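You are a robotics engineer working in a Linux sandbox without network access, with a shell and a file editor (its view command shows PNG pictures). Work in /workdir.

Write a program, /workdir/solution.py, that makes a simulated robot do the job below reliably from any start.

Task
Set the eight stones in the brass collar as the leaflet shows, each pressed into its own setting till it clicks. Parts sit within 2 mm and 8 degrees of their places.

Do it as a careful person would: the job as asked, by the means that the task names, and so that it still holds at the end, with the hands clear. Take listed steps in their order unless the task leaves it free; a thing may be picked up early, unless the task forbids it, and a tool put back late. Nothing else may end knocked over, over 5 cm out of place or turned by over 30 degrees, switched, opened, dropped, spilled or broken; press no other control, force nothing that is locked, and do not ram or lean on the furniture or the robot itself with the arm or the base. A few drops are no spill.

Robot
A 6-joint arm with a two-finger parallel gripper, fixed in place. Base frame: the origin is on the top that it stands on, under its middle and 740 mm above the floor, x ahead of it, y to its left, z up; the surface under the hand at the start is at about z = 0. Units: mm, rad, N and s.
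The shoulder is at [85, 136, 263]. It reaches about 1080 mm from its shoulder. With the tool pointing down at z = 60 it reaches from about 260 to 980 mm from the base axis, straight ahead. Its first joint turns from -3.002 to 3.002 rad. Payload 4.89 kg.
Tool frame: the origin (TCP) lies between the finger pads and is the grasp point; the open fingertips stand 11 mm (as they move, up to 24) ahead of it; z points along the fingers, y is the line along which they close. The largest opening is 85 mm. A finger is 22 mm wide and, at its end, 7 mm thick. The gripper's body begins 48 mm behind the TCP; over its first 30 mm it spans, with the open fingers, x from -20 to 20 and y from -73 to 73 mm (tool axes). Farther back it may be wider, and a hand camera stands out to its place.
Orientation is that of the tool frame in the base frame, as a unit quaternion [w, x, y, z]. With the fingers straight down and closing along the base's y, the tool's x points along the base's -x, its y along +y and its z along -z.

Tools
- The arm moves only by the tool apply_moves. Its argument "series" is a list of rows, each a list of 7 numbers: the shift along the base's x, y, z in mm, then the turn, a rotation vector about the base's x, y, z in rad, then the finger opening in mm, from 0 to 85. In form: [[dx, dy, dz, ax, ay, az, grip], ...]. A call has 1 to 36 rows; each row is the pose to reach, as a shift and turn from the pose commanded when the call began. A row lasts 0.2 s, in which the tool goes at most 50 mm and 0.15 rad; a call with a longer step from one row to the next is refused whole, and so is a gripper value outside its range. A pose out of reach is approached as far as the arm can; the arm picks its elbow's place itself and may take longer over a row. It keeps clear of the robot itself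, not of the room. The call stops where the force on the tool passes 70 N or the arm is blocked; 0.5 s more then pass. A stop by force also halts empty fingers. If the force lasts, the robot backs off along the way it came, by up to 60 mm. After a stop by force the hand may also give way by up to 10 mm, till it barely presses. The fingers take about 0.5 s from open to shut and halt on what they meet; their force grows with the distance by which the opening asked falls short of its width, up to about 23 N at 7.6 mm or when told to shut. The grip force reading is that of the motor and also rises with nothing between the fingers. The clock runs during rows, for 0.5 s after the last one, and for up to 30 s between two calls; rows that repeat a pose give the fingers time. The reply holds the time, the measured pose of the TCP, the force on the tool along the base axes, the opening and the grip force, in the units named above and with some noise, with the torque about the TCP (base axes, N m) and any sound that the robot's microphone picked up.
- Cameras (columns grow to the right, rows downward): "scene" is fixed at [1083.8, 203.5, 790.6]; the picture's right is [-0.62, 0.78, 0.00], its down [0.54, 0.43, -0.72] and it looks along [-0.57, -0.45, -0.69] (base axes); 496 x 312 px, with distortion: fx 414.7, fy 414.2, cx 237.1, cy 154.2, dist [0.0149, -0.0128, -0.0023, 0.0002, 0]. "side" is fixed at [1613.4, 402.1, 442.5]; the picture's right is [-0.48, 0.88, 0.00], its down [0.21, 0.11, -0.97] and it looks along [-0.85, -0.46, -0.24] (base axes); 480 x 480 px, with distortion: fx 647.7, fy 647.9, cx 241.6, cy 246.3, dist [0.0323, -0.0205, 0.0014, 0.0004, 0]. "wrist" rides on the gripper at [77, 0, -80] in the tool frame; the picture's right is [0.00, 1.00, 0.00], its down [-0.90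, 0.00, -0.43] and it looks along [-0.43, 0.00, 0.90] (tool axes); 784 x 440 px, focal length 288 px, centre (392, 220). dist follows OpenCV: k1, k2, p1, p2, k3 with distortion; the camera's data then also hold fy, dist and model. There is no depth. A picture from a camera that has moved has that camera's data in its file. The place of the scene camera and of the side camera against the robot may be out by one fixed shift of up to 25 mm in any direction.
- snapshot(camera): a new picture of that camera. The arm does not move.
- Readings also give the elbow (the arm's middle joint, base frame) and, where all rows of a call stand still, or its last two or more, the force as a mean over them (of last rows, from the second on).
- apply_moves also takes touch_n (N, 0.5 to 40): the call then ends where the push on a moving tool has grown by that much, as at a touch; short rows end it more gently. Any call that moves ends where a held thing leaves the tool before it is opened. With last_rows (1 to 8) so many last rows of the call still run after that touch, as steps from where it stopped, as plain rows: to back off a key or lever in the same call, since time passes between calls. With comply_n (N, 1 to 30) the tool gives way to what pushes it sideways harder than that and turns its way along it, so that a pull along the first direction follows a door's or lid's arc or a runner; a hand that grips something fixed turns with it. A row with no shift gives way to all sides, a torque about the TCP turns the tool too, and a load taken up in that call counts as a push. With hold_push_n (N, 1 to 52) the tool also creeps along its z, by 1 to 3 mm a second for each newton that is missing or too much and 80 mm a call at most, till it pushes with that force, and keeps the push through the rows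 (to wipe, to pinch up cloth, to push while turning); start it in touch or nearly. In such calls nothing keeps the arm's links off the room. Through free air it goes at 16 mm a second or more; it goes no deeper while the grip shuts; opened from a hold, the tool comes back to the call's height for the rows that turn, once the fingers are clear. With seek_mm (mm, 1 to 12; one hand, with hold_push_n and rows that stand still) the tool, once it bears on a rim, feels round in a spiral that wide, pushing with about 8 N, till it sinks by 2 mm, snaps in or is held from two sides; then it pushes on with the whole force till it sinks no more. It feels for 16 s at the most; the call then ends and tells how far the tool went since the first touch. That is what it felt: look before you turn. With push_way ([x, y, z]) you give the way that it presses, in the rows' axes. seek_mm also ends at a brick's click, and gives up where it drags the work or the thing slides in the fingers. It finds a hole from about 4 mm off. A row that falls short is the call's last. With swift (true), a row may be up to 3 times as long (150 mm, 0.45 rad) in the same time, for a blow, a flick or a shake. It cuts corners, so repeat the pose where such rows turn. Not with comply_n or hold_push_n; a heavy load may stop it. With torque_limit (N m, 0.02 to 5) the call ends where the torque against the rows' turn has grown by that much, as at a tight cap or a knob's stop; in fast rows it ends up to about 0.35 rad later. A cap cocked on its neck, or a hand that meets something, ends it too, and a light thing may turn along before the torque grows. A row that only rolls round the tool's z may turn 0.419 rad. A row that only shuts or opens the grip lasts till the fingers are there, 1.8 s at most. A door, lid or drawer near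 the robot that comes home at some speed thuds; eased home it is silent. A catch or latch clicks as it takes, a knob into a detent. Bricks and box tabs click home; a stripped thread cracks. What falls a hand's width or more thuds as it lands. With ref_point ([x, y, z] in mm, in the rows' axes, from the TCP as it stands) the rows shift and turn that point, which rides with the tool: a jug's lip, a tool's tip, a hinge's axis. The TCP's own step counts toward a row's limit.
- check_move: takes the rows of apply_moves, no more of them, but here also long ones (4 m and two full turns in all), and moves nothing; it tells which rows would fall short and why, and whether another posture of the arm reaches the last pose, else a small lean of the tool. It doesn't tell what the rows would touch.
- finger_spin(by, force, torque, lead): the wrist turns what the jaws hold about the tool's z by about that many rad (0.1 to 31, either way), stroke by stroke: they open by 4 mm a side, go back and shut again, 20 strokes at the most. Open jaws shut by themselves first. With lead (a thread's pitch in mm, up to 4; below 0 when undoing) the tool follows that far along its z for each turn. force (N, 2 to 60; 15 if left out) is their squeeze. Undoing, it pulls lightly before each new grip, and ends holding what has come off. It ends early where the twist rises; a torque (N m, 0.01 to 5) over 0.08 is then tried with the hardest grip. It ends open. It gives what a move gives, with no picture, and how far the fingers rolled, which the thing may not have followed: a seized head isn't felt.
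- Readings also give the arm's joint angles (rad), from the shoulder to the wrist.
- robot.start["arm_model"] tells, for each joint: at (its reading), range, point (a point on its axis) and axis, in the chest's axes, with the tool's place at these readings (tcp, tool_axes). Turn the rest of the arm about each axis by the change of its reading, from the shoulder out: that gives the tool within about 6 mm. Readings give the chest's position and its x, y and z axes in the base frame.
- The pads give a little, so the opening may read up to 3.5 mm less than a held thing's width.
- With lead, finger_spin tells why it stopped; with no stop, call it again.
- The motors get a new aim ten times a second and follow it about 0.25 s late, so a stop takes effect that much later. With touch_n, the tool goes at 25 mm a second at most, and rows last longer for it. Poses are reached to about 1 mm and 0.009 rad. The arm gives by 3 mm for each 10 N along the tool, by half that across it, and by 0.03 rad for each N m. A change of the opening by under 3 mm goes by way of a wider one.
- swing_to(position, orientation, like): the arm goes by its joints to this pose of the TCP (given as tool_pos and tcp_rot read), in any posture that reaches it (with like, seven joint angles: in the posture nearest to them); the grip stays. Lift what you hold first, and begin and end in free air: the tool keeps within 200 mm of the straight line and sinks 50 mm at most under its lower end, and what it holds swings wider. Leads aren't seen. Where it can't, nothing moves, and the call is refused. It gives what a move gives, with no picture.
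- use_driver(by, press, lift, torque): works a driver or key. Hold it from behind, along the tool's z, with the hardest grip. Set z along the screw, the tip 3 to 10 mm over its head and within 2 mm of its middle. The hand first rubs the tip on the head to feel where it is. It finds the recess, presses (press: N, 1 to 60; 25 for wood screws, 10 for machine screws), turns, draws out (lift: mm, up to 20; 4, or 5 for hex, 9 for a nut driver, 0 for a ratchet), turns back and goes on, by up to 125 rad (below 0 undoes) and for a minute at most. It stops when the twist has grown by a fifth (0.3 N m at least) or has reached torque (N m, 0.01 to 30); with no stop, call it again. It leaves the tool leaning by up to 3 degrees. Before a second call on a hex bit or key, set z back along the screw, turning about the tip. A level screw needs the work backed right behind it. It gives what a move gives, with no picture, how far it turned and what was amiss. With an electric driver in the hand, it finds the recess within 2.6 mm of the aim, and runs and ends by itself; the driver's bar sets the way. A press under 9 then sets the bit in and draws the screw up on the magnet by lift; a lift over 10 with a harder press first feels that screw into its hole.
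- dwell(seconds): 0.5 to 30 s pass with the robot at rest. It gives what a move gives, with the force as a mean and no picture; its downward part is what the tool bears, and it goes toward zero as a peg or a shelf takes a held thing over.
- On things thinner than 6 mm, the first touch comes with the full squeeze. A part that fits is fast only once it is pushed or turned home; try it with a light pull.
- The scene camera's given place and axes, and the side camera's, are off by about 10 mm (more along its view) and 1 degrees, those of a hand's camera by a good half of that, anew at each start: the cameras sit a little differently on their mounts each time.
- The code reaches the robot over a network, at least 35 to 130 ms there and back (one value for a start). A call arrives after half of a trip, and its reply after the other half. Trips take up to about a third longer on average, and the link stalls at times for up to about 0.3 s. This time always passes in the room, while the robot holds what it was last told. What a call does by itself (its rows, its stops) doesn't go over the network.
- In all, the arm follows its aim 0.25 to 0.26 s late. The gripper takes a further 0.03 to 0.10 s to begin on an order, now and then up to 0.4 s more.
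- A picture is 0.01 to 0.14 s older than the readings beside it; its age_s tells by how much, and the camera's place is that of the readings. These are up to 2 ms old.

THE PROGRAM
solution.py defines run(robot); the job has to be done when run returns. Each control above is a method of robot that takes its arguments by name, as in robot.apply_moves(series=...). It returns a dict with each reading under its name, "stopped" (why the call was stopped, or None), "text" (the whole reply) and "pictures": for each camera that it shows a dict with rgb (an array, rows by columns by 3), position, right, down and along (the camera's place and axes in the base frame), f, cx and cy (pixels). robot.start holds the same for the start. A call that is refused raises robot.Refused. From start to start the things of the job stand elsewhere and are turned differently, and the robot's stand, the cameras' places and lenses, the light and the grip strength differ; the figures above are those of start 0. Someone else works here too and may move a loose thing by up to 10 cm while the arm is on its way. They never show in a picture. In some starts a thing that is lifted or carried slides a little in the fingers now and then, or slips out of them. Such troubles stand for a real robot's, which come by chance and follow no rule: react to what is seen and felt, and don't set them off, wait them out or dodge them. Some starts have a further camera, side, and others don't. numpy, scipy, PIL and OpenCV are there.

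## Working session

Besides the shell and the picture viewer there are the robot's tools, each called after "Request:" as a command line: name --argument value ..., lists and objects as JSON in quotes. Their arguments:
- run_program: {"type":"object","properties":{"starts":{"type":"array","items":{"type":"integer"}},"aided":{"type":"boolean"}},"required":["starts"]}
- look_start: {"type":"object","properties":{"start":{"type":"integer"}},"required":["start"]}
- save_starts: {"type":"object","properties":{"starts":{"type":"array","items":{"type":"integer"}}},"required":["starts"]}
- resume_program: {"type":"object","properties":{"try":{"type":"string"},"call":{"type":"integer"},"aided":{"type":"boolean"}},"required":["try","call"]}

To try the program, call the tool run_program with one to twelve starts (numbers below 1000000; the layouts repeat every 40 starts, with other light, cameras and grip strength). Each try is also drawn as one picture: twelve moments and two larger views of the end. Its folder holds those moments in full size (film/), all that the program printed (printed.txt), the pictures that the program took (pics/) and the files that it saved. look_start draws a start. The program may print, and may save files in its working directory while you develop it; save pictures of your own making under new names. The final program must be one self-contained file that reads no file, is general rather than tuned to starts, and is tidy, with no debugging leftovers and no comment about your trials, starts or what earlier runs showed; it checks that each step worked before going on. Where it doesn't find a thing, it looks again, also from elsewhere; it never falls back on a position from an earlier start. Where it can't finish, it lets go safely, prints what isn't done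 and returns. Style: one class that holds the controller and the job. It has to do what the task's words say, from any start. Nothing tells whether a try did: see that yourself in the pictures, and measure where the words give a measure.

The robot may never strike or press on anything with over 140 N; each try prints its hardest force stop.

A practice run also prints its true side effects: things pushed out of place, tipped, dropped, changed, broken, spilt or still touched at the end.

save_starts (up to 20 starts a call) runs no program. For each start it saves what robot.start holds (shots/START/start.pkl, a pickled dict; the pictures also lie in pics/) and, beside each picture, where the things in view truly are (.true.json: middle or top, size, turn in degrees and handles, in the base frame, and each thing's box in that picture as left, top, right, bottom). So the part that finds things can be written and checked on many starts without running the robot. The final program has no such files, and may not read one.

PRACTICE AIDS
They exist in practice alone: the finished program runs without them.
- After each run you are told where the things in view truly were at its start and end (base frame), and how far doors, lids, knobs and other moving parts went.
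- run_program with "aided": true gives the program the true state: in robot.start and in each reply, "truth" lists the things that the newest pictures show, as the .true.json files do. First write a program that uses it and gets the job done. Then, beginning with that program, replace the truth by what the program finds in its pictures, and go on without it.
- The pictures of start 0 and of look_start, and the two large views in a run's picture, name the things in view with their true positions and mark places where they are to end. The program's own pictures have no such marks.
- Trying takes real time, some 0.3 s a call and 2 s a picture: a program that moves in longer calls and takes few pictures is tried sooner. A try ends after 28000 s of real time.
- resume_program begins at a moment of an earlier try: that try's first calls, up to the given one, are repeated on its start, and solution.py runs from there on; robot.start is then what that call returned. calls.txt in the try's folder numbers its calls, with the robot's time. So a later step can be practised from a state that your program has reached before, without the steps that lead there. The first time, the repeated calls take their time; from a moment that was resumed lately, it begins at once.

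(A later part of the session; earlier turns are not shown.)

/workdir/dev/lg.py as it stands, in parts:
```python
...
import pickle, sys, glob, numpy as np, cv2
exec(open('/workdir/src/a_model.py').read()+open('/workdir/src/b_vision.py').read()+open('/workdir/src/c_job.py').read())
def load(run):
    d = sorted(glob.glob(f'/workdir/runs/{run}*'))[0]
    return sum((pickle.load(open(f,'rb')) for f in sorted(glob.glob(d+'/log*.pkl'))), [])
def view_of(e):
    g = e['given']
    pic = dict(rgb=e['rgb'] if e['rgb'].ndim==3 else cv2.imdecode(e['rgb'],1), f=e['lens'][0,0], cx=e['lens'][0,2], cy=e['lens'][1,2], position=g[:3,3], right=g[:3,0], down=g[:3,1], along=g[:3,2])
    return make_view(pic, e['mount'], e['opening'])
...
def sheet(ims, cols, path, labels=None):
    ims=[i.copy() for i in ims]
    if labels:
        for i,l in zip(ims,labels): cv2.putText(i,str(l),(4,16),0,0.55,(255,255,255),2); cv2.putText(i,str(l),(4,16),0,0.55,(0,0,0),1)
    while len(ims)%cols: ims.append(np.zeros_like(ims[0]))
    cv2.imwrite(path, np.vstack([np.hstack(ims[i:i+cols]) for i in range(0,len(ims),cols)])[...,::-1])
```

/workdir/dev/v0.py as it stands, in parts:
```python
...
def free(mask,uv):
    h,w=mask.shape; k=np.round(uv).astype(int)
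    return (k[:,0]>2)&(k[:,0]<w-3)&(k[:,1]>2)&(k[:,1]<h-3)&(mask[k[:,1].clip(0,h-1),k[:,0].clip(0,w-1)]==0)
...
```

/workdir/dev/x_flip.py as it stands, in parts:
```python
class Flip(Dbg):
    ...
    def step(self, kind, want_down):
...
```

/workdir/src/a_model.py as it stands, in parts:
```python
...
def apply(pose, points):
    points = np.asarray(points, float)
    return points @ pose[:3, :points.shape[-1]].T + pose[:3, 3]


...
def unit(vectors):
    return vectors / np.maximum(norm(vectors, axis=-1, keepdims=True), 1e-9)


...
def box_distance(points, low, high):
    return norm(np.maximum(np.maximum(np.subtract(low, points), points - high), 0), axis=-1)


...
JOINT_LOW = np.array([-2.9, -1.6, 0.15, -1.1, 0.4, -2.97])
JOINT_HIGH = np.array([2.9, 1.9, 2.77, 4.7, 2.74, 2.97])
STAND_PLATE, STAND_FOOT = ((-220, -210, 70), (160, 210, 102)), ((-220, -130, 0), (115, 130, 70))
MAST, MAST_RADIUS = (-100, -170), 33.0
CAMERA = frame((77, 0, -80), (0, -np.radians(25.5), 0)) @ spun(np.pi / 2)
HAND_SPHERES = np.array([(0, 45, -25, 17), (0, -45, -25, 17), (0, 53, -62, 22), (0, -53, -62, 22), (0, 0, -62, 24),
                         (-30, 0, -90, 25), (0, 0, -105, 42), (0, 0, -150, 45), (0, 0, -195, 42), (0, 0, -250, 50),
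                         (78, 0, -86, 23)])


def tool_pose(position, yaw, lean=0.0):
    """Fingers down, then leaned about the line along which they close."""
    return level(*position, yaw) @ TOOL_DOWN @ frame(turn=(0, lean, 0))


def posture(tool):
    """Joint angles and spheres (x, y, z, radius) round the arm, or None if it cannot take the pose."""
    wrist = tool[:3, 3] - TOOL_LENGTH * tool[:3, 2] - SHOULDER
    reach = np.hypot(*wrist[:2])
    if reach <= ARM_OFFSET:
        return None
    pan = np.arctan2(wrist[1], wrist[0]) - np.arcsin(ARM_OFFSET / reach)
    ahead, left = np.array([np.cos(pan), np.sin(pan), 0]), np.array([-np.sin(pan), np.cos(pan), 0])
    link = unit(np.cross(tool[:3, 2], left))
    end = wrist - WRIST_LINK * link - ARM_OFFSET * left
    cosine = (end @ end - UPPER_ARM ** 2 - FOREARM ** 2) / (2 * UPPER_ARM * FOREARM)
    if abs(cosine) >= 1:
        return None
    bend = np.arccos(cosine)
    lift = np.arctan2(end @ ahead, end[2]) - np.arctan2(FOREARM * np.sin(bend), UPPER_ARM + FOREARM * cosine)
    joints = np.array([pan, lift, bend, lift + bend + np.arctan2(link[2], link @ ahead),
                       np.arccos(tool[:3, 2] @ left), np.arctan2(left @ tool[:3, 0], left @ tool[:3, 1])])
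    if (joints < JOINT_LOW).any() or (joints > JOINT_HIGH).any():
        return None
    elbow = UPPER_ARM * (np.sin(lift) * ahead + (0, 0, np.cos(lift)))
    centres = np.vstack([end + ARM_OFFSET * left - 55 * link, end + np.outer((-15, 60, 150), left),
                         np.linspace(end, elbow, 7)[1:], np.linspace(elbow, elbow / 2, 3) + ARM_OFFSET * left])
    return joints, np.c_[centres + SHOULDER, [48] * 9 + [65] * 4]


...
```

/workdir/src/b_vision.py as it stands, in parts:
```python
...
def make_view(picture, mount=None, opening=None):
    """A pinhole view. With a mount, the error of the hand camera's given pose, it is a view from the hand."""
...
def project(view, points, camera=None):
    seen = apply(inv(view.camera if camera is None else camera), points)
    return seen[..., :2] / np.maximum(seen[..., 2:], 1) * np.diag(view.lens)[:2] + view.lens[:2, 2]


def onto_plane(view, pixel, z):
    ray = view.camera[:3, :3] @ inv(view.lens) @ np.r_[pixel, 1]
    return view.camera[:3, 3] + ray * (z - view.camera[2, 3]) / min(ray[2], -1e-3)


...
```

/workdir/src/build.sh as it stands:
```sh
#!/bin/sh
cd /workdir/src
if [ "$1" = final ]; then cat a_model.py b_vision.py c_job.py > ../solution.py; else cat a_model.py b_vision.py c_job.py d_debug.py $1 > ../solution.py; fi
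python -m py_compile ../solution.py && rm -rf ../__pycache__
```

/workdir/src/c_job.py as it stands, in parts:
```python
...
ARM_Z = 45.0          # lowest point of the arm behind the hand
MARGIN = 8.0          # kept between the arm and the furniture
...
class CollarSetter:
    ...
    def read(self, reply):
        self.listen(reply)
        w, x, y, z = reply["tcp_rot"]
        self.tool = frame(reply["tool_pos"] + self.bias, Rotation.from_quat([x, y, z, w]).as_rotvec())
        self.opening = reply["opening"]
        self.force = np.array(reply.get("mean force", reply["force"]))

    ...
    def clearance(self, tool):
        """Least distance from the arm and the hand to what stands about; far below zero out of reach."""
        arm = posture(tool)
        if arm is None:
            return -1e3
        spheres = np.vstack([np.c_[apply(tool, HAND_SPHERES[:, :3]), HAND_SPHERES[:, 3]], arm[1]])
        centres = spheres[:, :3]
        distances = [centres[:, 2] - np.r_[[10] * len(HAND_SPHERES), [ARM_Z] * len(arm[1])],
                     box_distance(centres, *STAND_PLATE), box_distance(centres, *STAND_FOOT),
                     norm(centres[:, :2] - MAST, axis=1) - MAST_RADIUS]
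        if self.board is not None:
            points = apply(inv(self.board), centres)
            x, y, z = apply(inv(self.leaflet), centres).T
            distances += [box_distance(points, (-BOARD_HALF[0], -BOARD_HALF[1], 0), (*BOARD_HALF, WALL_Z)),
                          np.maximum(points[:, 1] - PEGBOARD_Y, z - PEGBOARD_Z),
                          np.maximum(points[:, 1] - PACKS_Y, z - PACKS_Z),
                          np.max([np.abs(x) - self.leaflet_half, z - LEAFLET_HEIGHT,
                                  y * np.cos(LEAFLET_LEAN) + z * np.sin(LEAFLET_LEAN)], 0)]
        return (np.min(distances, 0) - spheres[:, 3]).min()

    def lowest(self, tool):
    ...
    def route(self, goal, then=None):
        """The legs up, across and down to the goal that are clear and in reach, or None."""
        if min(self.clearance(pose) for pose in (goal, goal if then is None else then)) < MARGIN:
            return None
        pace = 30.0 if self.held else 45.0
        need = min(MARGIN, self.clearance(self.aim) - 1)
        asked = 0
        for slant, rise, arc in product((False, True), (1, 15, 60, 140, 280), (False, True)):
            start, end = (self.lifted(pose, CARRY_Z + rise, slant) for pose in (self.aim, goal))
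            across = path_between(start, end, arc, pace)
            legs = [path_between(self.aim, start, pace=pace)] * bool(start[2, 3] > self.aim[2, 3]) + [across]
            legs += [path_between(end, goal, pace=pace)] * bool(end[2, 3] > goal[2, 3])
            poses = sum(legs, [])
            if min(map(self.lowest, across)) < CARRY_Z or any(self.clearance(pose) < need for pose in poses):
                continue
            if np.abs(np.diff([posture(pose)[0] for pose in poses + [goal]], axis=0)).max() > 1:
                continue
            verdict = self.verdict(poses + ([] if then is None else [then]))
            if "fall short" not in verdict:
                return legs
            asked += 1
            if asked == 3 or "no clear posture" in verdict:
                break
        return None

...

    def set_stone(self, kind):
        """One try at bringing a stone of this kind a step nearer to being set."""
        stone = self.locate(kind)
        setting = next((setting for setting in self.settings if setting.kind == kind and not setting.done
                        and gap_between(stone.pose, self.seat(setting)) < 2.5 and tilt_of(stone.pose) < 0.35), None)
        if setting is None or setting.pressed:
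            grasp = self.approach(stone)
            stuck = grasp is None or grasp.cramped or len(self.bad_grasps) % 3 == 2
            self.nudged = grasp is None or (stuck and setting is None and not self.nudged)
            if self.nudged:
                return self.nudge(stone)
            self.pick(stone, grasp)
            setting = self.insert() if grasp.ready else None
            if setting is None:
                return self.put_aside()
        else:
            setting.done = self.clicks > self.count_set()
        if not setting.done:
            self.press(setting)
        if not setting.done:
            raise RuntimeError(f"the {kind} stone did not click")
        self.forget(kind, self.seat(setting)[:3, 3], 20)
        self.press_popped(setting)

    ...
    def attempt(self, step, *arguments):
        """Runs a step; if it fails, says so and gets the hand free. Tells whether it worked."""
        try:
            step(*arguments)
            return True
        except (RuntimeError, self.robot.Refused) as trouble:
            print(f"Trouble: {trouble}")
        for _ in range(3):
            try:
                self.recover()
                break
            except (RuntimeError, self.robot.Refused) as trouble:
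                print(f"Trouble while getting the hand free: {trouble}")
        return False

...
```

View /workdir/dev/o.png

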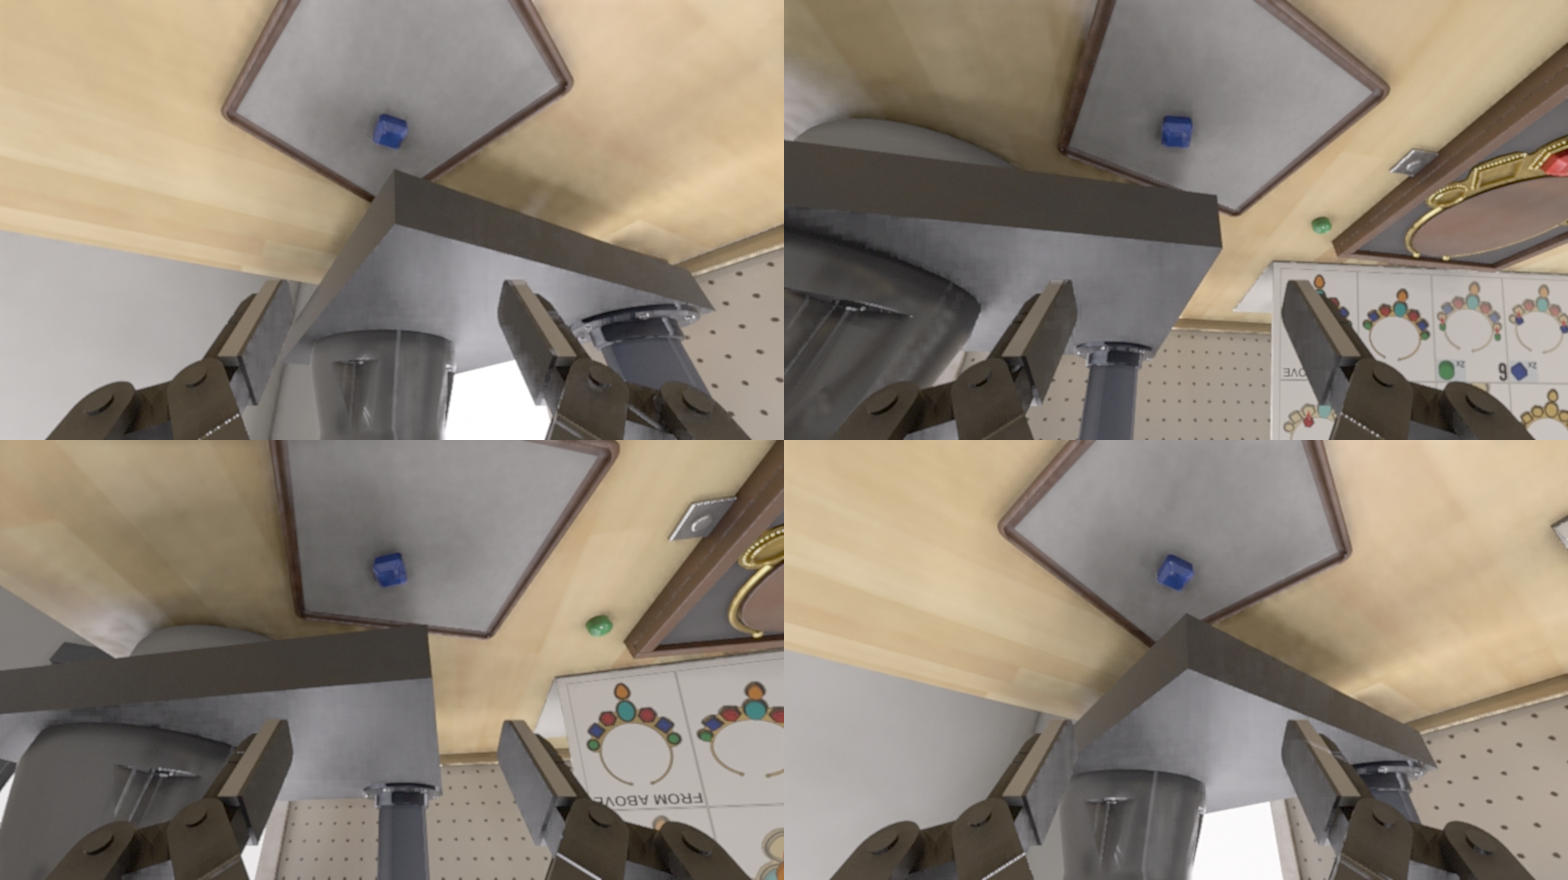

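```bash
cd /workdir && cat > dev/w3.py <<'EOF'
exec(open('/workdir/dev/lg.py').read())
L=load('028_start14')
def tri(obs):
    A=np.zeros((3,3)); b=np.zeros(3)
    for n,p in obs:
        v=view_of(L[n]); d=unit(v.camera[:3,:3]@inv(v.lens)@np.r_[p,1]); M=np.eye(3)-np.outer(d,d); A+=M; b+=M@v.camera[:3,3]
    return np.linalg.solve(A,b)
print(tri([(39,(373,145)),(42,(395,170)),(44,(432,195)),(47,(427,185)),(49,(404,174))]))
print(tri([(39,(370,182)),(42,(395,225)),(44,(437,246)),(47,(433,238)),(49,(406,229))]))
import pickle
ims=[]
for k in range(0,40,2):
    s=pickle.load(open(f'shots/{k}/start.pkl','rb'))
    v=make_view(s['pictures']['scene']); im=v.rgb.astype(np.uint8).copy()
    lo,hi=(-220,-215,70),(151,215,100)
    C=np.array(list(product(*zip(lo,hi))),float)
    for a in range(8):
        for b in range(a):
            if (C[a]!=C[b]).sum()==1:
                for p in project(v,np.linspace(C[a],C[b],14)):
                    if abs(p).max()<3000: im[int(np.clip(p[1],0,im.shape[0]-1)),int(np.clip(p[0],0,im.shape[1]-1))]=(255,0,255)
    c=project(v,np.array([[40,0,85.]]))[0]
    M=np.array([[1.5,0,190-1.5*c[0]],[0,1.5,110-1.5*c[1]]])
    ims.append(np.clip(255*(cv2.warpAffine(im,M,(380,220))/255.)**0.7,0,255).astype(np.uint8))
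sheet(ims,4,'dev/o.png',list(range(0,40,2)))
EOF
python dev/w3.py
```

```text
[ 150.42922871 -215.73029802   68.69303324]
[ 150.42595891 -215.66621897  101.78165972]
```

View /workdir/dev/o.png

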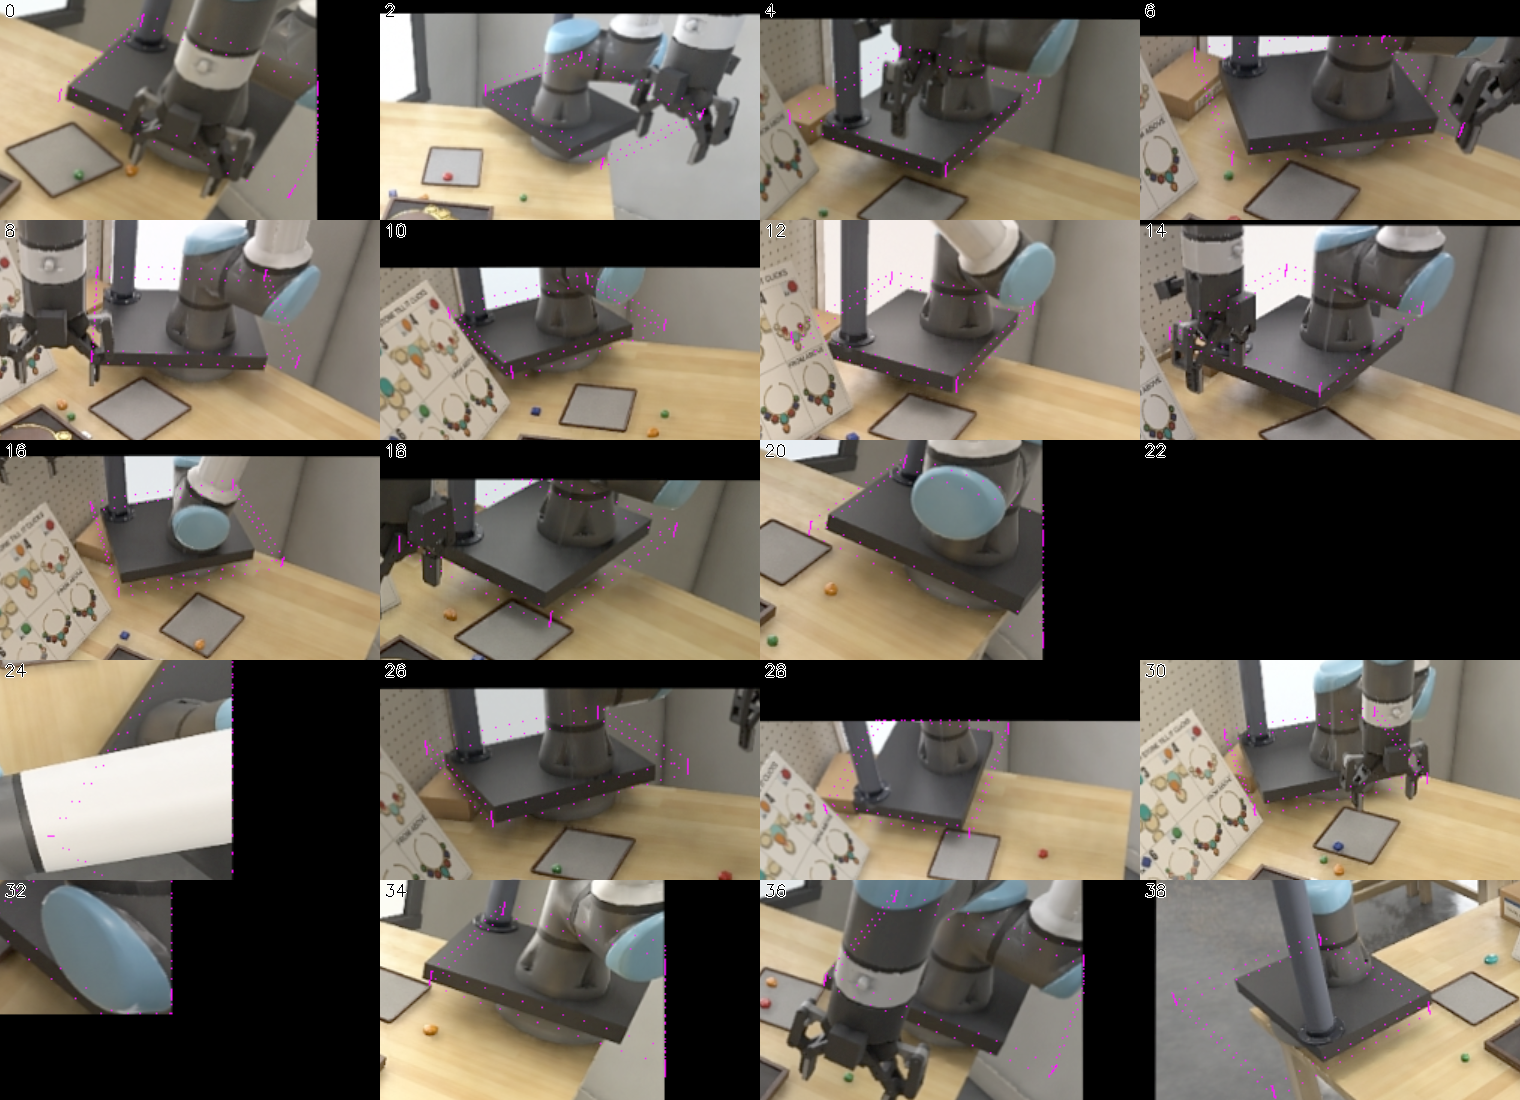

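```bash
cd /workdir && sed -i 's/lo,hi=(-220,-215,70),(151,215,100)/lo,hi=(-146,-216,69),(151,105,102)/; s/range(0,40,2)/(2,4,6,8,10,12,16,18,26,34,38,20)/g; s/,14))/,40))/; s/list((2,4/list((2,4/' dev/w3.py && python dev/w3.py
```

```text
[ 150.42922871 -215.73029802   68.69303324]
[ 150.42595891 -215.66621897  101.78165972]
```

View /workdir/dev/o.png

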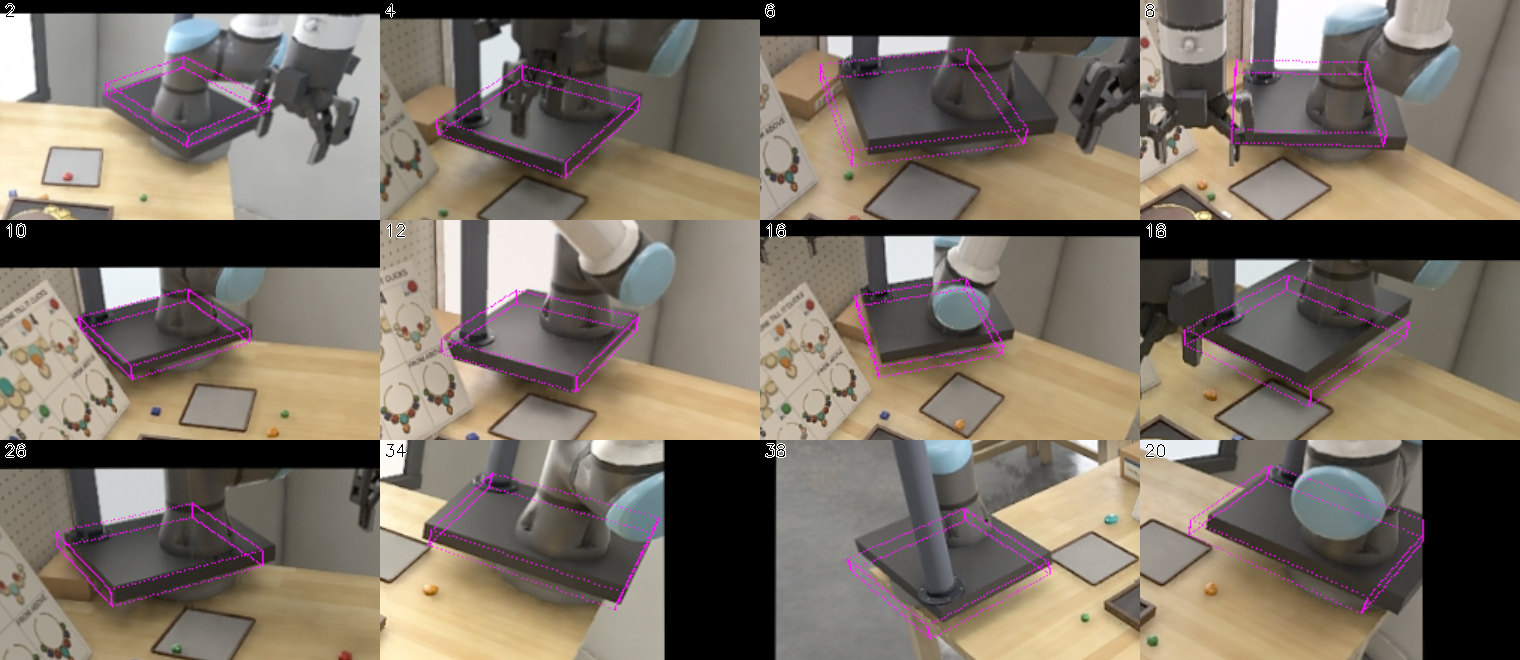

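```bash
cd /workdir && cp src/c_job.py dev/c_job_v4.py && cp src/a_model.py dev/a_model_v4.py && python - <<'EOF'
import re
a=open('src/a_model.py').read(); c=open('src/c_job.py').read()
def rep(s,old,new):
    assert s.count(old)==1,(old,s.count(old)); return s.replace(old,new)
a=rep(a,'''STAND_PLATE, STAND_FOOT = ((-220, -210, 70), (160, 210, 102)), ((-220, -130, 0), (115, 130, 70))
MAST, MAST_RADIUS = (-100, -170), 33.0
''','''STAND_PLATE, FOOT_RADIUS = ((-150, -216, 69), (151, 125, 102)), 120.0
MAST, MAST_RADIUS = (-100, -170), 33.0
''')
a=rep(a,'''                         (78, 0, -86, 23)])

''','''                         (78, 0, -86, 23)])
FINGER_SPHERES = np.array([(0, 0, 10, 17), (0, 24, 8, 18), (0, -24, 8, 18), (0, 45, -2, 17), (0, -45, -2, 17)])


def stand_distance(points):
    """Distance from the robot's own stand: a plate on a round foot, with a mast in one corner."""
    foot = np.maximum(norm(points[:, :2], axis=1) - FOOT_RADIUS, points[:, 2] - STAND_PLATE[0][2])
    return np.min([box_distance(points, *STAND_PLATE), foot, norm(points[:, :2] - MAST, axis=1) - MAST_RADIUS], 0)

''')
a=rep(a,'''    if (joints < JOINT_LOW).any() or (joints > JOINT_HIGH).any():
        return None
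''','')
a=rep(a,'round the arm, or None if it cannot take the pose."""','round the arm, or None if the pose is too near or too far."""')
c=rep(c,'''        """Least distance from the arm and the hand to what stands about; far below zero out of reach."""
        arm = posture(tool)
        if arm is None:
            return -1e3
        spheres = np.vstack([np.c_[apply(tool, HAND_SPHERES[:, :3]), HAND_SPHERES[:, 3]], arm[1]])
        centres = spheres[:, :3]
        distances = [centres[:, 2] - np.r_[[10] * len(HAND_SPHERES), [ARM_Z] * len(arm[1])],
                     box_distance(centres, *STAND_PLATE), box_distance(centres, *STAND_FOOT),
                     norm(centres[:, :2] - MAST, axis=1) - MAST_RADIUS]
''','''        """Least distance from the arm and the hand to what stands about; under MARGIN past a joint's range."""
        if (arm := posture(tool)) is None:
            return -np.inf
        joints, links = arm
        play = np.minimum(joints - JOINT_LOW, JOINT_HIGH - joints).min()
        fingers = stand_distance(apply(tool, FINGER_SPHERES[:, :3])) - FINGER_SPHERES[:, 3]
        spheres = np.vstack([np.c_[apply(tool, HAND_SPHERES[:, :3]), HAND_SPHERES[:, 3]], links])
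        centres = spheres[:, :3]
        distances = [centres[:, 2] - np.r_[[10] * len(HAND_SPHERES), [ARM_Z] * len(links)], stand_distance(centres)]
''')
c=rep(c,'''        return (np.min(distances, 0) - spheres[:, 3]).min()
''','''        return min(*(np.min(distances, 0) - spheres[:, 3]), *fingers, MARGIN + 200 * play)
''')
c=rep(c,"need = min(MARGIN, self.clearance(self.aim) - 1)","need = np.clip(self.clearance(self.aim) - 1, -30, MARGIN)")
c=rep(c,'''        except (RuntimeError, self.robot.Refused) as trouble:
            print(f"Trouble: {trouble}")''','''        except Exception as trouble:
            print(f"Trouble: {trouble}")''')
c=rep(c,'''            except (RuntimeError, self.robot.Refused) as trouble:
                print(f"Trouble while''','''            except Exception as trouble:
                print(f"Trouble while''')
c=rep(c,'"""Runs a step; if it fails, says so and gets the hand free. Tells whether it worked."""','"""Runs a step; if it fails in any way, says so and gets the hand free. Tells whether it worked."""')
open('src/a_model.py','w').write(a); open('src/c_job.py','w').write(c)
d=open('src/d_debug.py').read()
d=rep(d,'''    def set_stone(self, kind):
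''','''    def attempt(self, step, *a):
        def watched(*a):
            try: step(*a)
            except (RuntimeError, self.robot.Refused): raise
            except Exception: print('Trouble BUG', traceback.format_exc()); raise
        return super().attempt(watched, *a)
    def set_stone(self, kind):
''')
open('src/d_debug.py','w').write(d)
EOF
grep -n "STAND_FOOT\|posture(" src/*.py; sh src/build.sh
cat > dev/w4.py <<'EOF'
exec(open('/workdir/dev/lg.py').read())
L=load('028_start14'); e=L[44]
v=view_of(e)
for p in [(30,130),(76,118),(130,128),(180,145),(225,165)]:
    print([norm(onto_plane(v,p,z)[:2]).round() for z in (0,10,20,30)])
EOF
python dev/w4.py
```

```text
src/a_model.py:240:def posture(tool):
src/a_model.py:303:    arms = posture(start), posture(end)
src/c_job.py:103:        if (arm := posture(tool)) is None:
src/c_job.py:147:            if np.abs(np.diff([posture(pose)[0] for pose in poses + [goal]], axis=0)).max() > 1:
src/c_job.py:444:            if self.clearance(tool) < MARGIN or abs(posture(tool)[0][5]) > 2.9:
src/t_off.py:15:    v=make_view(d['pictures']['wrist'],np.eye(4),85); o+=f" bias {v.tool[:3,3]-d['tool_pos']} q {posture(v.tool)[0]-np.delete(d['joint angles'],2)}"
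[np.float64(108.0), np.float64(110.0), np.float64(115.0), np.float64(122.0)]
[np.float64(110.0), np.float64(117.0), np.float64(126.0), np.float64(136.0)]
[np.float64(106.0), np.float64(117.0), np.float64(128.0), np.float64(139.0)]
[np.float64(104.0), np.float64(116.0), np.float64(128.0), np.float64(140.0)]
[np.float64(106.0), np.float64(118.0), np.float64(130.0), np.float64(142.0)]
```

```bash
cd /workdir && sed -i 's/(151, 125, 102)), 120.0/(151, 125, 102)), 112.0/' src/a_model.py && sh src/build.sh
```

```text
(no output)
```

Request:
run_program --starts '[14,21,22,23,24,25,26,27,32,33,34,35]' --aided true

```text
start 14: the program ran to its end; ended at 512 s after 569 calls; force stops 0; side effects: none; picture: runs/029_start14/film.png
truly, at the start (base frame, mm): oval turquoise stone middle [55.0, -709.0, 7.0], turned 18.0 degrees; teardrop amber stone middle [309.0, -358.0, 7.0], turned 45.0 degrees; six-sided coral stone middle [281.0, -261.0, 7.0], turned -97.0 degrees; six-sided coral stone middle [-19.0, -879.0, 7.0], turned -37.0 degrees; square lapis stone middle [61.0, -645.0, 7.0], turned -138.0 degrees; square lapis stone middle [147.0, -281.0, 11.0], turned 68.0 degrees; round jade stone middle [230.0, -657.0, 7.0], turned -46.0 degrees; round jade stone middle [57.0, -360.0, 7.0], turned 12.0 degrees; brass collar middle [148.0, -500.0, 17.0], turned 90.0 degrees; leaflet middle [-103.0, -568.0, 133.0], turned 95.0 degrees; stone tray middle [160.0, -760.0, 5.0], turned 90.0 degrees; stone tray middle [152.0, -214.0, 5.0], turned 71.0 degrees
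truly, at the end (base frame, mm): oval turquoise stone middle [195.0, -500.0, 23.0], turned 90.0 degrees; teardrop amber stone middle [238.0, -499.0, 23.0], turned 92.0 degrees; six-sided coral stone middle [183.0, -537.0, 23.0], turned -151.0 degrees; six-sided coral stone middle [183.0, -462.0, 23.0], turned 32.0 degrees; square lapis stone middle [159.0, -564.0, 23.0], turned -90.0 degrees; square lapis stone middle [159.0, -436.0, 23.0], turned 90.0 degrees; round jade stone middle [130.0, -424.0, 23.0], turned -156.0 degrees; round jade stone middle [131.0, -575.0, 23.0], turned 126.0 degrees; brass collar middle [149.0, -500.0, 17.0], turned 90.0 degrees; leaflet middle [-103.0, -568.0, 133.0], turned 95.0 degrees; stone tray middle [160.0, -760.0, 5.0], turned 90.0 degrees; stone tray middle [152.0, -214.0, 5.0], turned 71.0 degrees
All eight stones are set.
END t 512.0 clicks 8 looks 61

start 21: the program ran to its end; ended at 394 s after 439 calls; force stops 0; side effects: none; picture: runs/029_start21/film.png
truly, at the start (base frame, mm): oval turquoise stone middle [510.0, -405.0, 7.0], turned 32.0 degrees; teardrop amber stone middle [392.0, -30.0, 7.0], turned -155.0 degrees; six-sided coral stone middle [176.0, -268.0, 7.0], turned 157.0 degrees; six-sided coral stone middle [610.0, -137.0, 7.0], turned -121.0 degrees; square lapis stone middle [484.0, -522.0, 7.0], turned -140.0 degrees; square lapis stone middle [288.0, -151.0, 11.0], turned -5.0 degrees; round jade stone middle [724.0, -542.0, 7.0], turned -175.0 degrees; round jade stone middle [433.0, -83.0, 7.0], turned -90.0 degrees; brass collar middle [423.0, -284.0, 17.0], turned 135.0 degrees; stone tray middle [615.0, -459.0, 5.0], turned 135.0 degrees
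truly, at the end (base frame, mm): oval turquoise stone middle [455.0, -252.0, 23.0], turned 136.0 degrees; teardrop amber stone middle [485.0, -222.0, 23.0], turned 134.0 degrees; six-sided coral stone middle [419.0, -235.0, 23.0], turned -45.0 degrees; six-sided coral stone middle [472.0, -287.0, 23.0], turned 134.0 degrees; square lapis stone middle [474.0, -323.0, 23.0], turned -45.0 degrees; square lapis stone middle [384.0, -232.0, 23.0], turned -135.0 degrees; round jade stone middle [462.0, -351.0, 23.0], turned -65.0 degrees; round jade stone middle [355.0, -245.0, 23.0], turned 178.0 degrees; brass collar middle [422.0, -285.0, 17.0], turned 135.0 degrees; stone tray middle [615.0, -459.0, 5.0], turned 135.0 degrees; stone tray middle [247.0, -92.0, 5.0], turned 135.0 degrees; leaflet middle [290.0, -584.0, 133.0], turned 136.0 degrees
All eight stones are set.
END t 394.3 clicks 8 looks 49

start 22: the program ran to its end; ended at 406 s after 435 calls; force stops 0; side effects: none; picture: runs/029_start22/film.png
truly, at the start (base frame, mm): oval turquoise stone middle [141.0, 666.0, 7.0], turned -122.0 degrees; teardrop amber stone middle [260.0, 324.0, 7.0], turned 95.0 degrees; six-sided coral stone middle [72.0, 358.0, 7.0], turned 7.0 degrees; six-sided coral stone middle [358.0, 708.0, 7.0], turned 147.0 degrees; square lapis stone middle [238.0, 654.0, 7.0], turned 88.0 degrees; square lapis stone middle [365.0, 309.0, 7.0], turned -92.0 degrees; round jade stone middle [207.0, 790.0, 11.0], turned -136.0 degrees; round jade stone middle [157.0, 235.0, 7.0], turned -35.0 degrees; brass collar middle [252.0, 500.0, 17.0], turned -90.0 degrees; leaflet middle [528.0, 506.0, 133.0], turned -96.0 degrees; stone tray middle [232.0, 187.0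, 5.0], turned -114.0 degrees
truly, at the end (base frame, mm): oval turquoise stone middle [206.0, 500.0, 23.0], turned -90.0 degrees; teardrop amber stone middle [163.0, 500.0, 23.0], turned -87.0 degrees; six-sided coral stone middle [218.0, 462.0, 23.0], turned 150.0 degrees; six-sided coral stone middle [219.0, 537.0, 23.0], turned -90.0 degrees; square lapis stone middle [242.0, 435.0, 23.0], turned 0.0 degrees; square lapis stone middle [242.0, 563.0, 23.0], turned 89.0 degrees; round jade stone middle [271.0, 575.0, 23.0], turned -119.0 degrees; round jade stone middle [271.0, 424.0, 23.0], turned -77.0 degrees; brass collar middle [252.0, 499.0, 17.0], turned -90.0 degrees; leaflet middle [528.0, 506.0, 133.0], turned -96.0 degrees; stone tray middle [232.0, 187.0, 5.0], turned -114.0 degrees; stone tray middle [214.0, 802.0, 5.0], turned -79.0 degrees
All eight stones are set.
END t 406.0 clicks 8 looks 50

start 23: the program ran to its end; ended at 372 s after 392 calls; force stops 0; side effects: none; picture: runs/029_start23/film.png
truly, at the start (base frame, mm): oval turquoise stone middle [662.0, -303.0, 7.0], turned -105.0 degrees; teardrop amber stone middle [406.0, -24.0, 7.0], turned -4.0 degrees; six-sided coral stone middle [289.0, -359.0, 7.0], turned 143.0 degrees; six-sided coral stone middle [741.0, -194.0, 11.0], turned 160.0 degrees; square lapis stone middle [758.0, -311.0, 7.0], turned 93.0 degrees; square lapis stone middle [305.0, -303.0, 11.0], turned 127.0 degrees; round jade stone middle [852.0, -123.0, 11.0], turned -38.0 degrees; round jade stone middle [436.0, -404.0, 7.0], turned 104.0 degrees; brass collar middle [500.0, -252.0, 17.0], turned 180.0 degrees
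truly, at the end (base frame, mm): oval turquoise stone middle [500.0, -205.0, 23.0], turned 180.0 degrees; teardrop amber stone middle [500.0, -162.0, 23.0], turned -179.0 degrees; six-sided coral stone middle [537.0, -218.0, 23.0], turned -61.0 degrees; six-sided coral stone middle [463.0, -218.0, 23.0], turned -1.0 degrees; square lapis stone middle [436.0, -242.0, 23.0], turned 0.0 degrees; square lapis stone middle [564.0, -242.0, 23.0], turned 180.0 degrees; round jade stone middle [424.0, -271.0, 23.0], turned 117.0 degrees; round jade stone middle [575.0, -271.0, 23.0], turned 103.0 degrees; brass collar middle [500.0, -252.0, 17.0], turned 180.0 degrees; stone tray middle [258.0, -241.0, 5.0], turned 178.0 degrees; leaflet middle [617.0, -555.0, 133.0], turned 173.0 degrees; stone tray middle [795.0, -164.0, 5.0], turned 171.0 degrees
All eight stones are set.
END t 371.8 clicks 8 looks 45

start 24: the program ran to its end; ended at 366 s after 385 calls; force stops 0; side effects: none; picture: runs/029_start24/film.png
truly, at the start (base frame, mm): oval turquoise stone middle [771.0, 158.0, 7.0], turned 98.0 degrees; teardrop amber stone middle [453.0, -31.0, 7.0], turned 33.0 degrees; six-sided coral stone middle [447.0, -160.0, 7.0], turned 175.0 degrees; six-sided coral stone middle [563.0, 329.0, 7.0], turned 62.0 degrees; square lapis stone middle [827.0, 381.0, 7.0], turned 83.0 degrees; square lapis stone middle [325.0, 189.0, 7.0], turned 135.0 degrees; round jade stone middle [781.0, 432.0, 7.0], turned -41.0 degrees; round jade stone middle [505.0, -80.0, 7.0], turned -60.0 degrees
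truly, at the end (base frame, mm): oval turquoise stone middle [499.0, 138.0, 23.0], turned -134.0 degrees; teardrop amber stone middle [468.0, 168.0, 23.0], turned -134.0 degrees; six-sided coral stone middle [534.0, 155.0, 23.0], turned -14.0 degrees; six-sided coral stone middle [482.0, 102.0, 23.0], turned 166.0 degrees; square lapis stone middle [570.0, 158.0, 23.0], turned -134.0 degrees; square lapis stone middle [480.0, 67.0, 23.0], turned 46.0 degrees; round jade stone middle [598.0, 146.0, 23.0], turned 54.0 degrees; round jade stone middle [493.0, 38.0, 23.0], turned -145.0 degrees; brass collar middle [532.0, 105.0, 17.0], turned -135.0 degrees; stone tray middle [707.0, 297.0, 5.0], turned -135.0 degrees; leaflet middle [723.0, -96.0, 133.0], turned -136.0 degrees; stone tray middle [339.0, -71.0, 5.0], turned -135.0 degrees
All eight stones are set.
END t 366.3 clicks 8 looks 47

start 25: the program ran to its end; ended at 362 s after 391 calls; force stops 0; side effects: none; picture: runs/029_start25/film.png
truly, at the start (base frame, mm): oval turquoise stone middle [50.0, -883.0, 7.0], turned 41.0 degrees; teardrop amber stone middle [82.0, -350.0, 7.0], turned -82.0 degrees; six-sided coral stone middle [317.0, -243.0, 7.0], turned 66.0 degrees; six-sided coral stone middle [178.0, -806.0, 11.0], turned -80.0 degrees; square lapis stone middle [46.0, -759.0, 7.0], turned -177.0 degrees; square lapis stone middle [269.0, -341.0, 7.0], turned -158.0 degrees; round jade stone middle [142.0, -673.0, 11.0], turned -69.0 degrees; round jade stone middle [124.0, -292.0, 11.0], turned -143.0 degrees; brass collar middle [148.0, -500.0, 17.0], turned 90.0 degrees; stone tray middle [125.0, -222.0, 5.0], turned 86.0 degrees; leaflet middle [-137.0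, -549.0, 133.0], turned 93.0 degrees; stone tray middle [173.0, -748.0, 5.0], turned 85.0 degrees
truly, at the end (base frame, mm): oval turquoise stone middle [195.0, -499.0, 23.0], turned 89.0 degrees; teardrop amber stone middle [238.0, -500.0, 23.0], turned 91.0 degrees; six-sided coral stone middle [182.0, -537.0, 23.0], turned -32.0 degrees; six-sided coral stone middle [182.0, -462.0, 23.0], turned -30.0 degrees; square lapis stone middle [158.0, -563.0, 23.0], turned -90.0 degrees; square lapis stone middle [159.0, -435.0, 23.0], turned 90.0 degrees; round jade stone middle [129.0, -575.0, 23.0], turned 15.0 degrees; round jade stone middle [130.0, -424.0, 23.0], turned -109.0 degrees; brass collar middle [148.0, -499.0, 17.0], turned 90.0 degrees; stone tray middle [173.0, -747.0, 5.0], turned 85.0 degrees; leaflet middle [-137.0, -549.0, 133.0], turned 93.0 degrees; stone tray middle [125.0, -222.0, 5.0], turned 86.0 degrees
All eight stones are set.
END t 361.9 clicks 8 looks 46

start 26: the program ran to its end; ended at 408 s after 440 calls; force stops 0; side effects: none; picture: runs/029_start26/film.png
truly, at the start (base frame, mm): oval turquoise stone middle [591.0, -376.0, 11.0], turned 64.0 degrees; teardrop amber stone middle [565.0, -35.0, 7.0], turned -2.0 degrees; six-sided coral stone middle [432.0, 95.0, 7.0], turned 84.0 degrees; six-sided coral stone middle [769.0, -270.0, 7.0], turned -61.0 degrees; square lapis stone middle [491.0, -511.0, 7.0], turned -84.0 degrees; square lapis stone middle [266.0, -237.0, 7.0], turned -176.0 degrees; round jade stone middle [635.0, -460.0, 11.0], turned 36.0 degrees; round jade stone middle [264.0, -153.0, 11.0], turned 167.0 degrees; stone tray middle [239.0, -83.0, 5.0], turned 130.0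 degrees; brass collar middle [458.0, -249.0, 17.0], turned 135.0 degrees
truly, at the end (base frame, mm): oval turquoise stone middle [491.0, -215.0, 23.0], turned -45.0 degrees; teardrop amber stone middle [522.0, -184.0, 23.0], turned 134.0 degrees; six-sided coral stone middle [456.0, -198.0, 23.0], turned 134.0 degrees; six-sided coral stone middle [509.0, -250.0, 23.0], turned -165.0 degrees; square lapis stone middle [511.0, -286.0, 23.0], turned 44.0 degrees; square lapis stone middle [421.0, -195.0, 23.0], turned 136.0 degrees; round jade stone middle [392.0, -208.0, 23.0], turned -37.0 degrees; round jade stone middle [499.0, -314.0, 23.0], turned -67.0 degrees; brass collar middle [459.0, -248.0, 17.0], turned 135.0 degrees; stone tray middle [649.0, -408.0, 5.0], turned 129.0 degrees; leaflet middle [271.0, -500.0, 133.0], turned 135.0 degrees; stone tray middle [239.0, -83.0, 5.0], turned 130.0 degrees
All eight stones are set.
END t 408.1 clicks 8 looks 49

start 27: the program ran to its end; ended at 385 s after 417 calls; force stops 0; side effects: none; picture: runs/029_start27/film.png
truly, at the start (base frame, mm): oval turquoise stone middle [447.0, -534.0, 7.0], turned -146.0 degrees; teardrop amber stone middle [313.0, -34.0, 7.0], turned -154.0 degrees; six-sided coral stone middle [501.0, -102.0, 7.0], turned -149.0 degrees; six-sided coral stone middle [652.0, -278.0, 7.0], turned 100.0 degrees; square lapis stone middle [460.0, -473.0, 7.0], turned -19.0 degrees; square lapis stone middle [207.0, -288.0, 7.0], turned -77.0 degrees; round jade stone middle [608.0, -347.0, 7.0], turned -84.0 degrees; round jade stone middle [271.0, -173.0, 11.0], turned -151.0 degrees; brass collar middle [387.0, -320.0, 17.0], turned 135.0 degrees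; stone tray middle [580.0, -495.0, 5.0], turned 135.0 degrees; stone tray middle [245.0, -162.0, 5.0], turned 135.0 degrees
truly, at the end (base frame, mm): oval turquoise stone middle [420.0, -286.0, 23.0], turned 136.0 degrees; teardrop amber stone middle [451.0, -256.0, 23.0], turned 133.0 degrees; six-sided coral stone middle [438.0, -321.0, 23.0], turned 134.0 degrees; six-sided coral stone middle [385.0, -269.0, 23.0], turned 135.0 degrees; square lapis stone middle [440.0, -357.0, 23.0], turned -45.0 degrees; square lapis stone middle [349.0, -267.0, 23.0], turned -135.0 degrees; round jade stone middle [428.0, -386.0, 23.0], turned -79.0 degrees; round jade stone middle [321.0, -279.0, 23.0], turned -167.0 degrees; brass collar middle [387.0, -319.0, 17.0], turned 135.0 degrees; stone tray middle [245.0, -162.0, 5.0], turned 135.0 degrees; leaflet middle [149.0, -467.0, 133.0], turned 140.0 degrees; stone tray middle [580.0, -495.0, 5.0], turned 135.0 degrees
All eight stones are set.
END t 384.8 clicks 8 looks 50

start 32: the program ran to its end; ended at 511 s after 613 calls; force stops 0; side effects: none; picture: runs/029_start32/film.png
truly, at the start (base frame, mm): oval turquoise stone middle [322.0, -610.0, 7.0], turned 73.0 degrees; teardrop amber stone middle [311.0, -414.0, 7.0], turned -156.0 degrees; six-sided coral stone middle [181.0, -368.0, 7.0], turned -93.0 degrees; six-sided coral stone middle [302.0, -547.0, 7.0], turned 58.0 degrees; square lapis stone middle [114.0, -892.0, 7.0], turned 95.0 degrees; square lapis stone middle [298.0, -285.0, 7.0], turned -9.0 degrees; round jade stone middle [123.0, -643.0, 7.0], turned -23.0 degrees; round jade stone middle [311.0, -479.0, 7.0], turned -11.0 degrees; pack of polishing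 cloths middle [-215.0, -930.0, 45.0], turned 87.0 degrees; leaflet middle [-114.0, -439.0, 133.0], turned 84.0 degrees; stone tray middle [160.0, -760.0, 5.0], turned 90.0 degrees
truly, at the end (base frame, mm): oval turquoise stone middle [193.0, -499.0, 23.0], turned 91.0 degrees; teardrop amber stone middle [236.0, -499.0, 23.0], turned 90.0 degrees; six-sided coral stone middle [181.0, -462.0, 23.0], turned -90.0 degrees; six-sided coral stone middle [181.0, -537.0, 23.0], turned -150.0 degrees; square lapis stone middle [157.0, -563.0, 23.0], turned -180.0 degrees; square lapis stone middle [157.0, -435.0, 23.0], turned -90.0 degrees; round jade stone middle [128.0, -575.0, 23.0], turned 21.0 degrees; round jade stone middle [128.0, -424.0, 23.0], turned -56.0 degrees; brass collar middle [147.0, -499.0, 17.0], turned 90.0 degrees; leaflet middle [-114.0, -439.0, 133.0], turned 84.0 degrees; stone tray middle [160.0, -240.0, 5.0], turned 90.0 degrees; stone tray middle [160.0, -760.0, 5.0], turned 90.0 degrees
All eight stones are set.
END t 511.2 clicks 8 looks 78

start 33: the program ran to its end; ended at 412 s after 448 calls; force stops 0; side effects: none; picture: runs/029_start33/film.png
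truly, at the start (base frame, mm): oval turquoise stone middle [179.0, -716.0, 11.0], turned -88.0 degrees; teardrop amber stone middle [342.0, -104.0, 7.0], turned 175.0 degrees; six-sided coral stone middle [257.0, -308.0, 7.0], turned -13.0 degrees; six-sided coral stone middle [363.0, -621.0, 7.0], turned -5.0 degrees; square lapis stone middle [149.0, -857.0, 7.0], turned -121.0 degrees; square lapis stone middle [75.0, -321.0, 7.0], turned -37.0 degrees; round jade stone middle [316.0, -495.0, 7.0], turned -11.0 degrees; round jade stone middle [293.0, -242.0, 7.0], turned 145.0 degrees; brass collar middle [148.0, -450.0, 17.0], turned 90.0 degrees; stone tray middle [160.0, -190.0, 5.0], turned 90.0 degrees
truly, at the end (base frame, mm): oval turquoise stone middle [195.0, -450.0, 23.0], turned -89.0 degrees; teardrop amber stone middle [238.0, -450.0, 23.0], turned 86.0 degrees; six-sided coral stone middle [182.0, -412.0, 23.0], turned 30.0 degrees; six-sided coral stone middle [182.0, -487.0, 23.0], turned -151.0 degrees; square lapis stone middle [158.0, -513.0, 23.0], turned 1.0 degrees; square lapis stone middle [159.0, -385.0, 23.0], turned 179.0 degrees; round jade stone middle [129.0, -525.0, 23.0], turned 7.0 degrees; round jade stone middle [130.0, -374.0, 23.0], turned 22.0 degrees; brass collar middle [148.0, -449.0, 17.0], turned 90.0 degrees; stone tray middle [148.0, -668.0, 5.0], turned 83.0 degrees; stone tray middle [160.0, -190.0, 5.0], turned 90.0 degrees; leaflet middle [-152.0, -566.0, 133.0], turned 88.0 degrees
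All eight stones are set.
END t 411.5 clicks 8 looks 52

start 34: the program ran to its end; ended at 379 s after 396 calls; force stops 0; side effects: none; picture: runs/029_start34/film.png
truly, at the start (base frame, mm): oval turquoise stone middle [742.0, -332.0, 11.0], turned 162.0 degrees; teardrop amber stone middle [208.0, -160.0, 7.0], turned -126.0 degrees; six-sided coral stone middle [199.0, -359.0, 11.0], turned -179.0 degrees; six-sided coral stone middle [687.0, -379.0, 7.0], turned 18.0 degrees; square lapis stone middle [838.0, -332.0, 7.0], turned 146.0 degrees; square lapis stone middle [295.0, -366.0, 7.0], turned -173.0 degrees; round jade stone middle [683.0, -181.0, 7.0], turned -114.0 degrees; round jade stone middle [265.0, -285.0, 7.0], turned -67.0 degrees; brass collar middle [450.0, -302.0, 17.0], turned 180.0 degrees; leaflet middle [475.0, -573.0, 133.0], turned -168.0 degrees; stone tray middle [710.0, -290.0, 5.0], turned -180.0 degrees
truly, at the end (base frame, mm): oval turquoise stone middle [450.0, -255.0, 23.0], turned -179.0 degrees; teardrop amber stone middle [450.0, -212.0, 23.0], turned -177.0 degrees; six-sided coral stone middle [487.0, -268.0, 23.0], turned -120.0 degrees; six-sided coral stone middle [413.0, -268.0, 23.0], turned 121.0 degrees; square lapis stone middle [514.0, -291.0, 23.0], turned -90.0 degrees; square lapis stone middle [386.0, -292.0, 23.0], turned 90.0 degrees; round jade stone middle [526.0, -320.0, 23.0], turned -96.0 degrees; round jade stone middle [375.0, -321.0, 23.0], turned 172.0 degrees; brass collar middle [450.0, -302.0, 17.0], turned -180.0 degrees; leaflet middle [475.0, -573.0, 133.0], turned -168.0 degrees; stone tray middle [710.0, -290.0, 5.0], turned -180.0 degrees; stone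 tray middle [144.0, -303.0, 5.0], turned 178.0 degrees
All eight stones are set.
END t 378.7 clicks 8 looks 50

start 35: the program ran to its end; ended at 382 s after 409 calls; force stops 0; side effects: none; picture: runs/029_start35/film.png
truly, at the start (base frame, mm): oval turquoise stone middle [759.0, -410.0, 11.0], turned 48.0 degrees; teardrop amber stone middle [281.0, -111.0, 11.0], turned -171.0 degrees; six-sided coral stone middle [556.0, -74.0, 7.0], turned -126.0 degrees; six-sided coral stone middle [361.0, -383.0, 7.0], turned 180.0 degrees; square lapis stone middle [579.0, -387.0, 7.0], turned -154.0 degrees; square lapis stone middle [411.0, -94.0, 7.0], turned -126.0 degrees; round jade stone middle [571.0, -479.0, 7.0], turned -38.0 degrees; round jade stone middle [545.0, 58.0, 7.0], turned -118.0 degrees; leaflet middle [257.0, -499.0, 133.0], turned 135.0 degrees; brass collar middle [458.0, -249.0, 17.0], turned 135.0 degrees; stone tray middle [732.0, -365.0, 5.0], turned 145.0 degrees
truly, at the end (base frame, mm): oval turquoise stone middle [491.0, -216.0, 23.0], turned 135.0 degrees; teardrop amber stone middle [521.0, -186.0, 23.0], turned 135.0 degrees; six-sided coral stone middle [508.0, -251.0, 23.0], turned -166.0 degrees; six-sided coral stone middle [456.0, -198.0, 23.0], turned -106.0 degrees; square lapis stone middle [510.0, -287.0, 23.0], turned -136.0 degrees; square lapis stone middle [420.0, -196.0, 23.0], turned 135.0 degrees; round jade stone middle [391.0, -208.0, 23.0], turned -130.0 degrees; round jade stone middle [497.0, -315.0, 23.0], turned -58.0 degrees; brass collar middle [458.0, -249.0, 17.0], turned 135.0 degrees; stone tray middle [732.0, -365.0, 5.0], turned 145.0 degrees; stone tray middle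 [240.0, -79.0, 5.0], turned 128.0 degrees; leaflet middle [257.0, -499.0, 133.0], turned 135.0 degrees
All eight stones are set.
END t 381.8 clicks 8 looks 50
```

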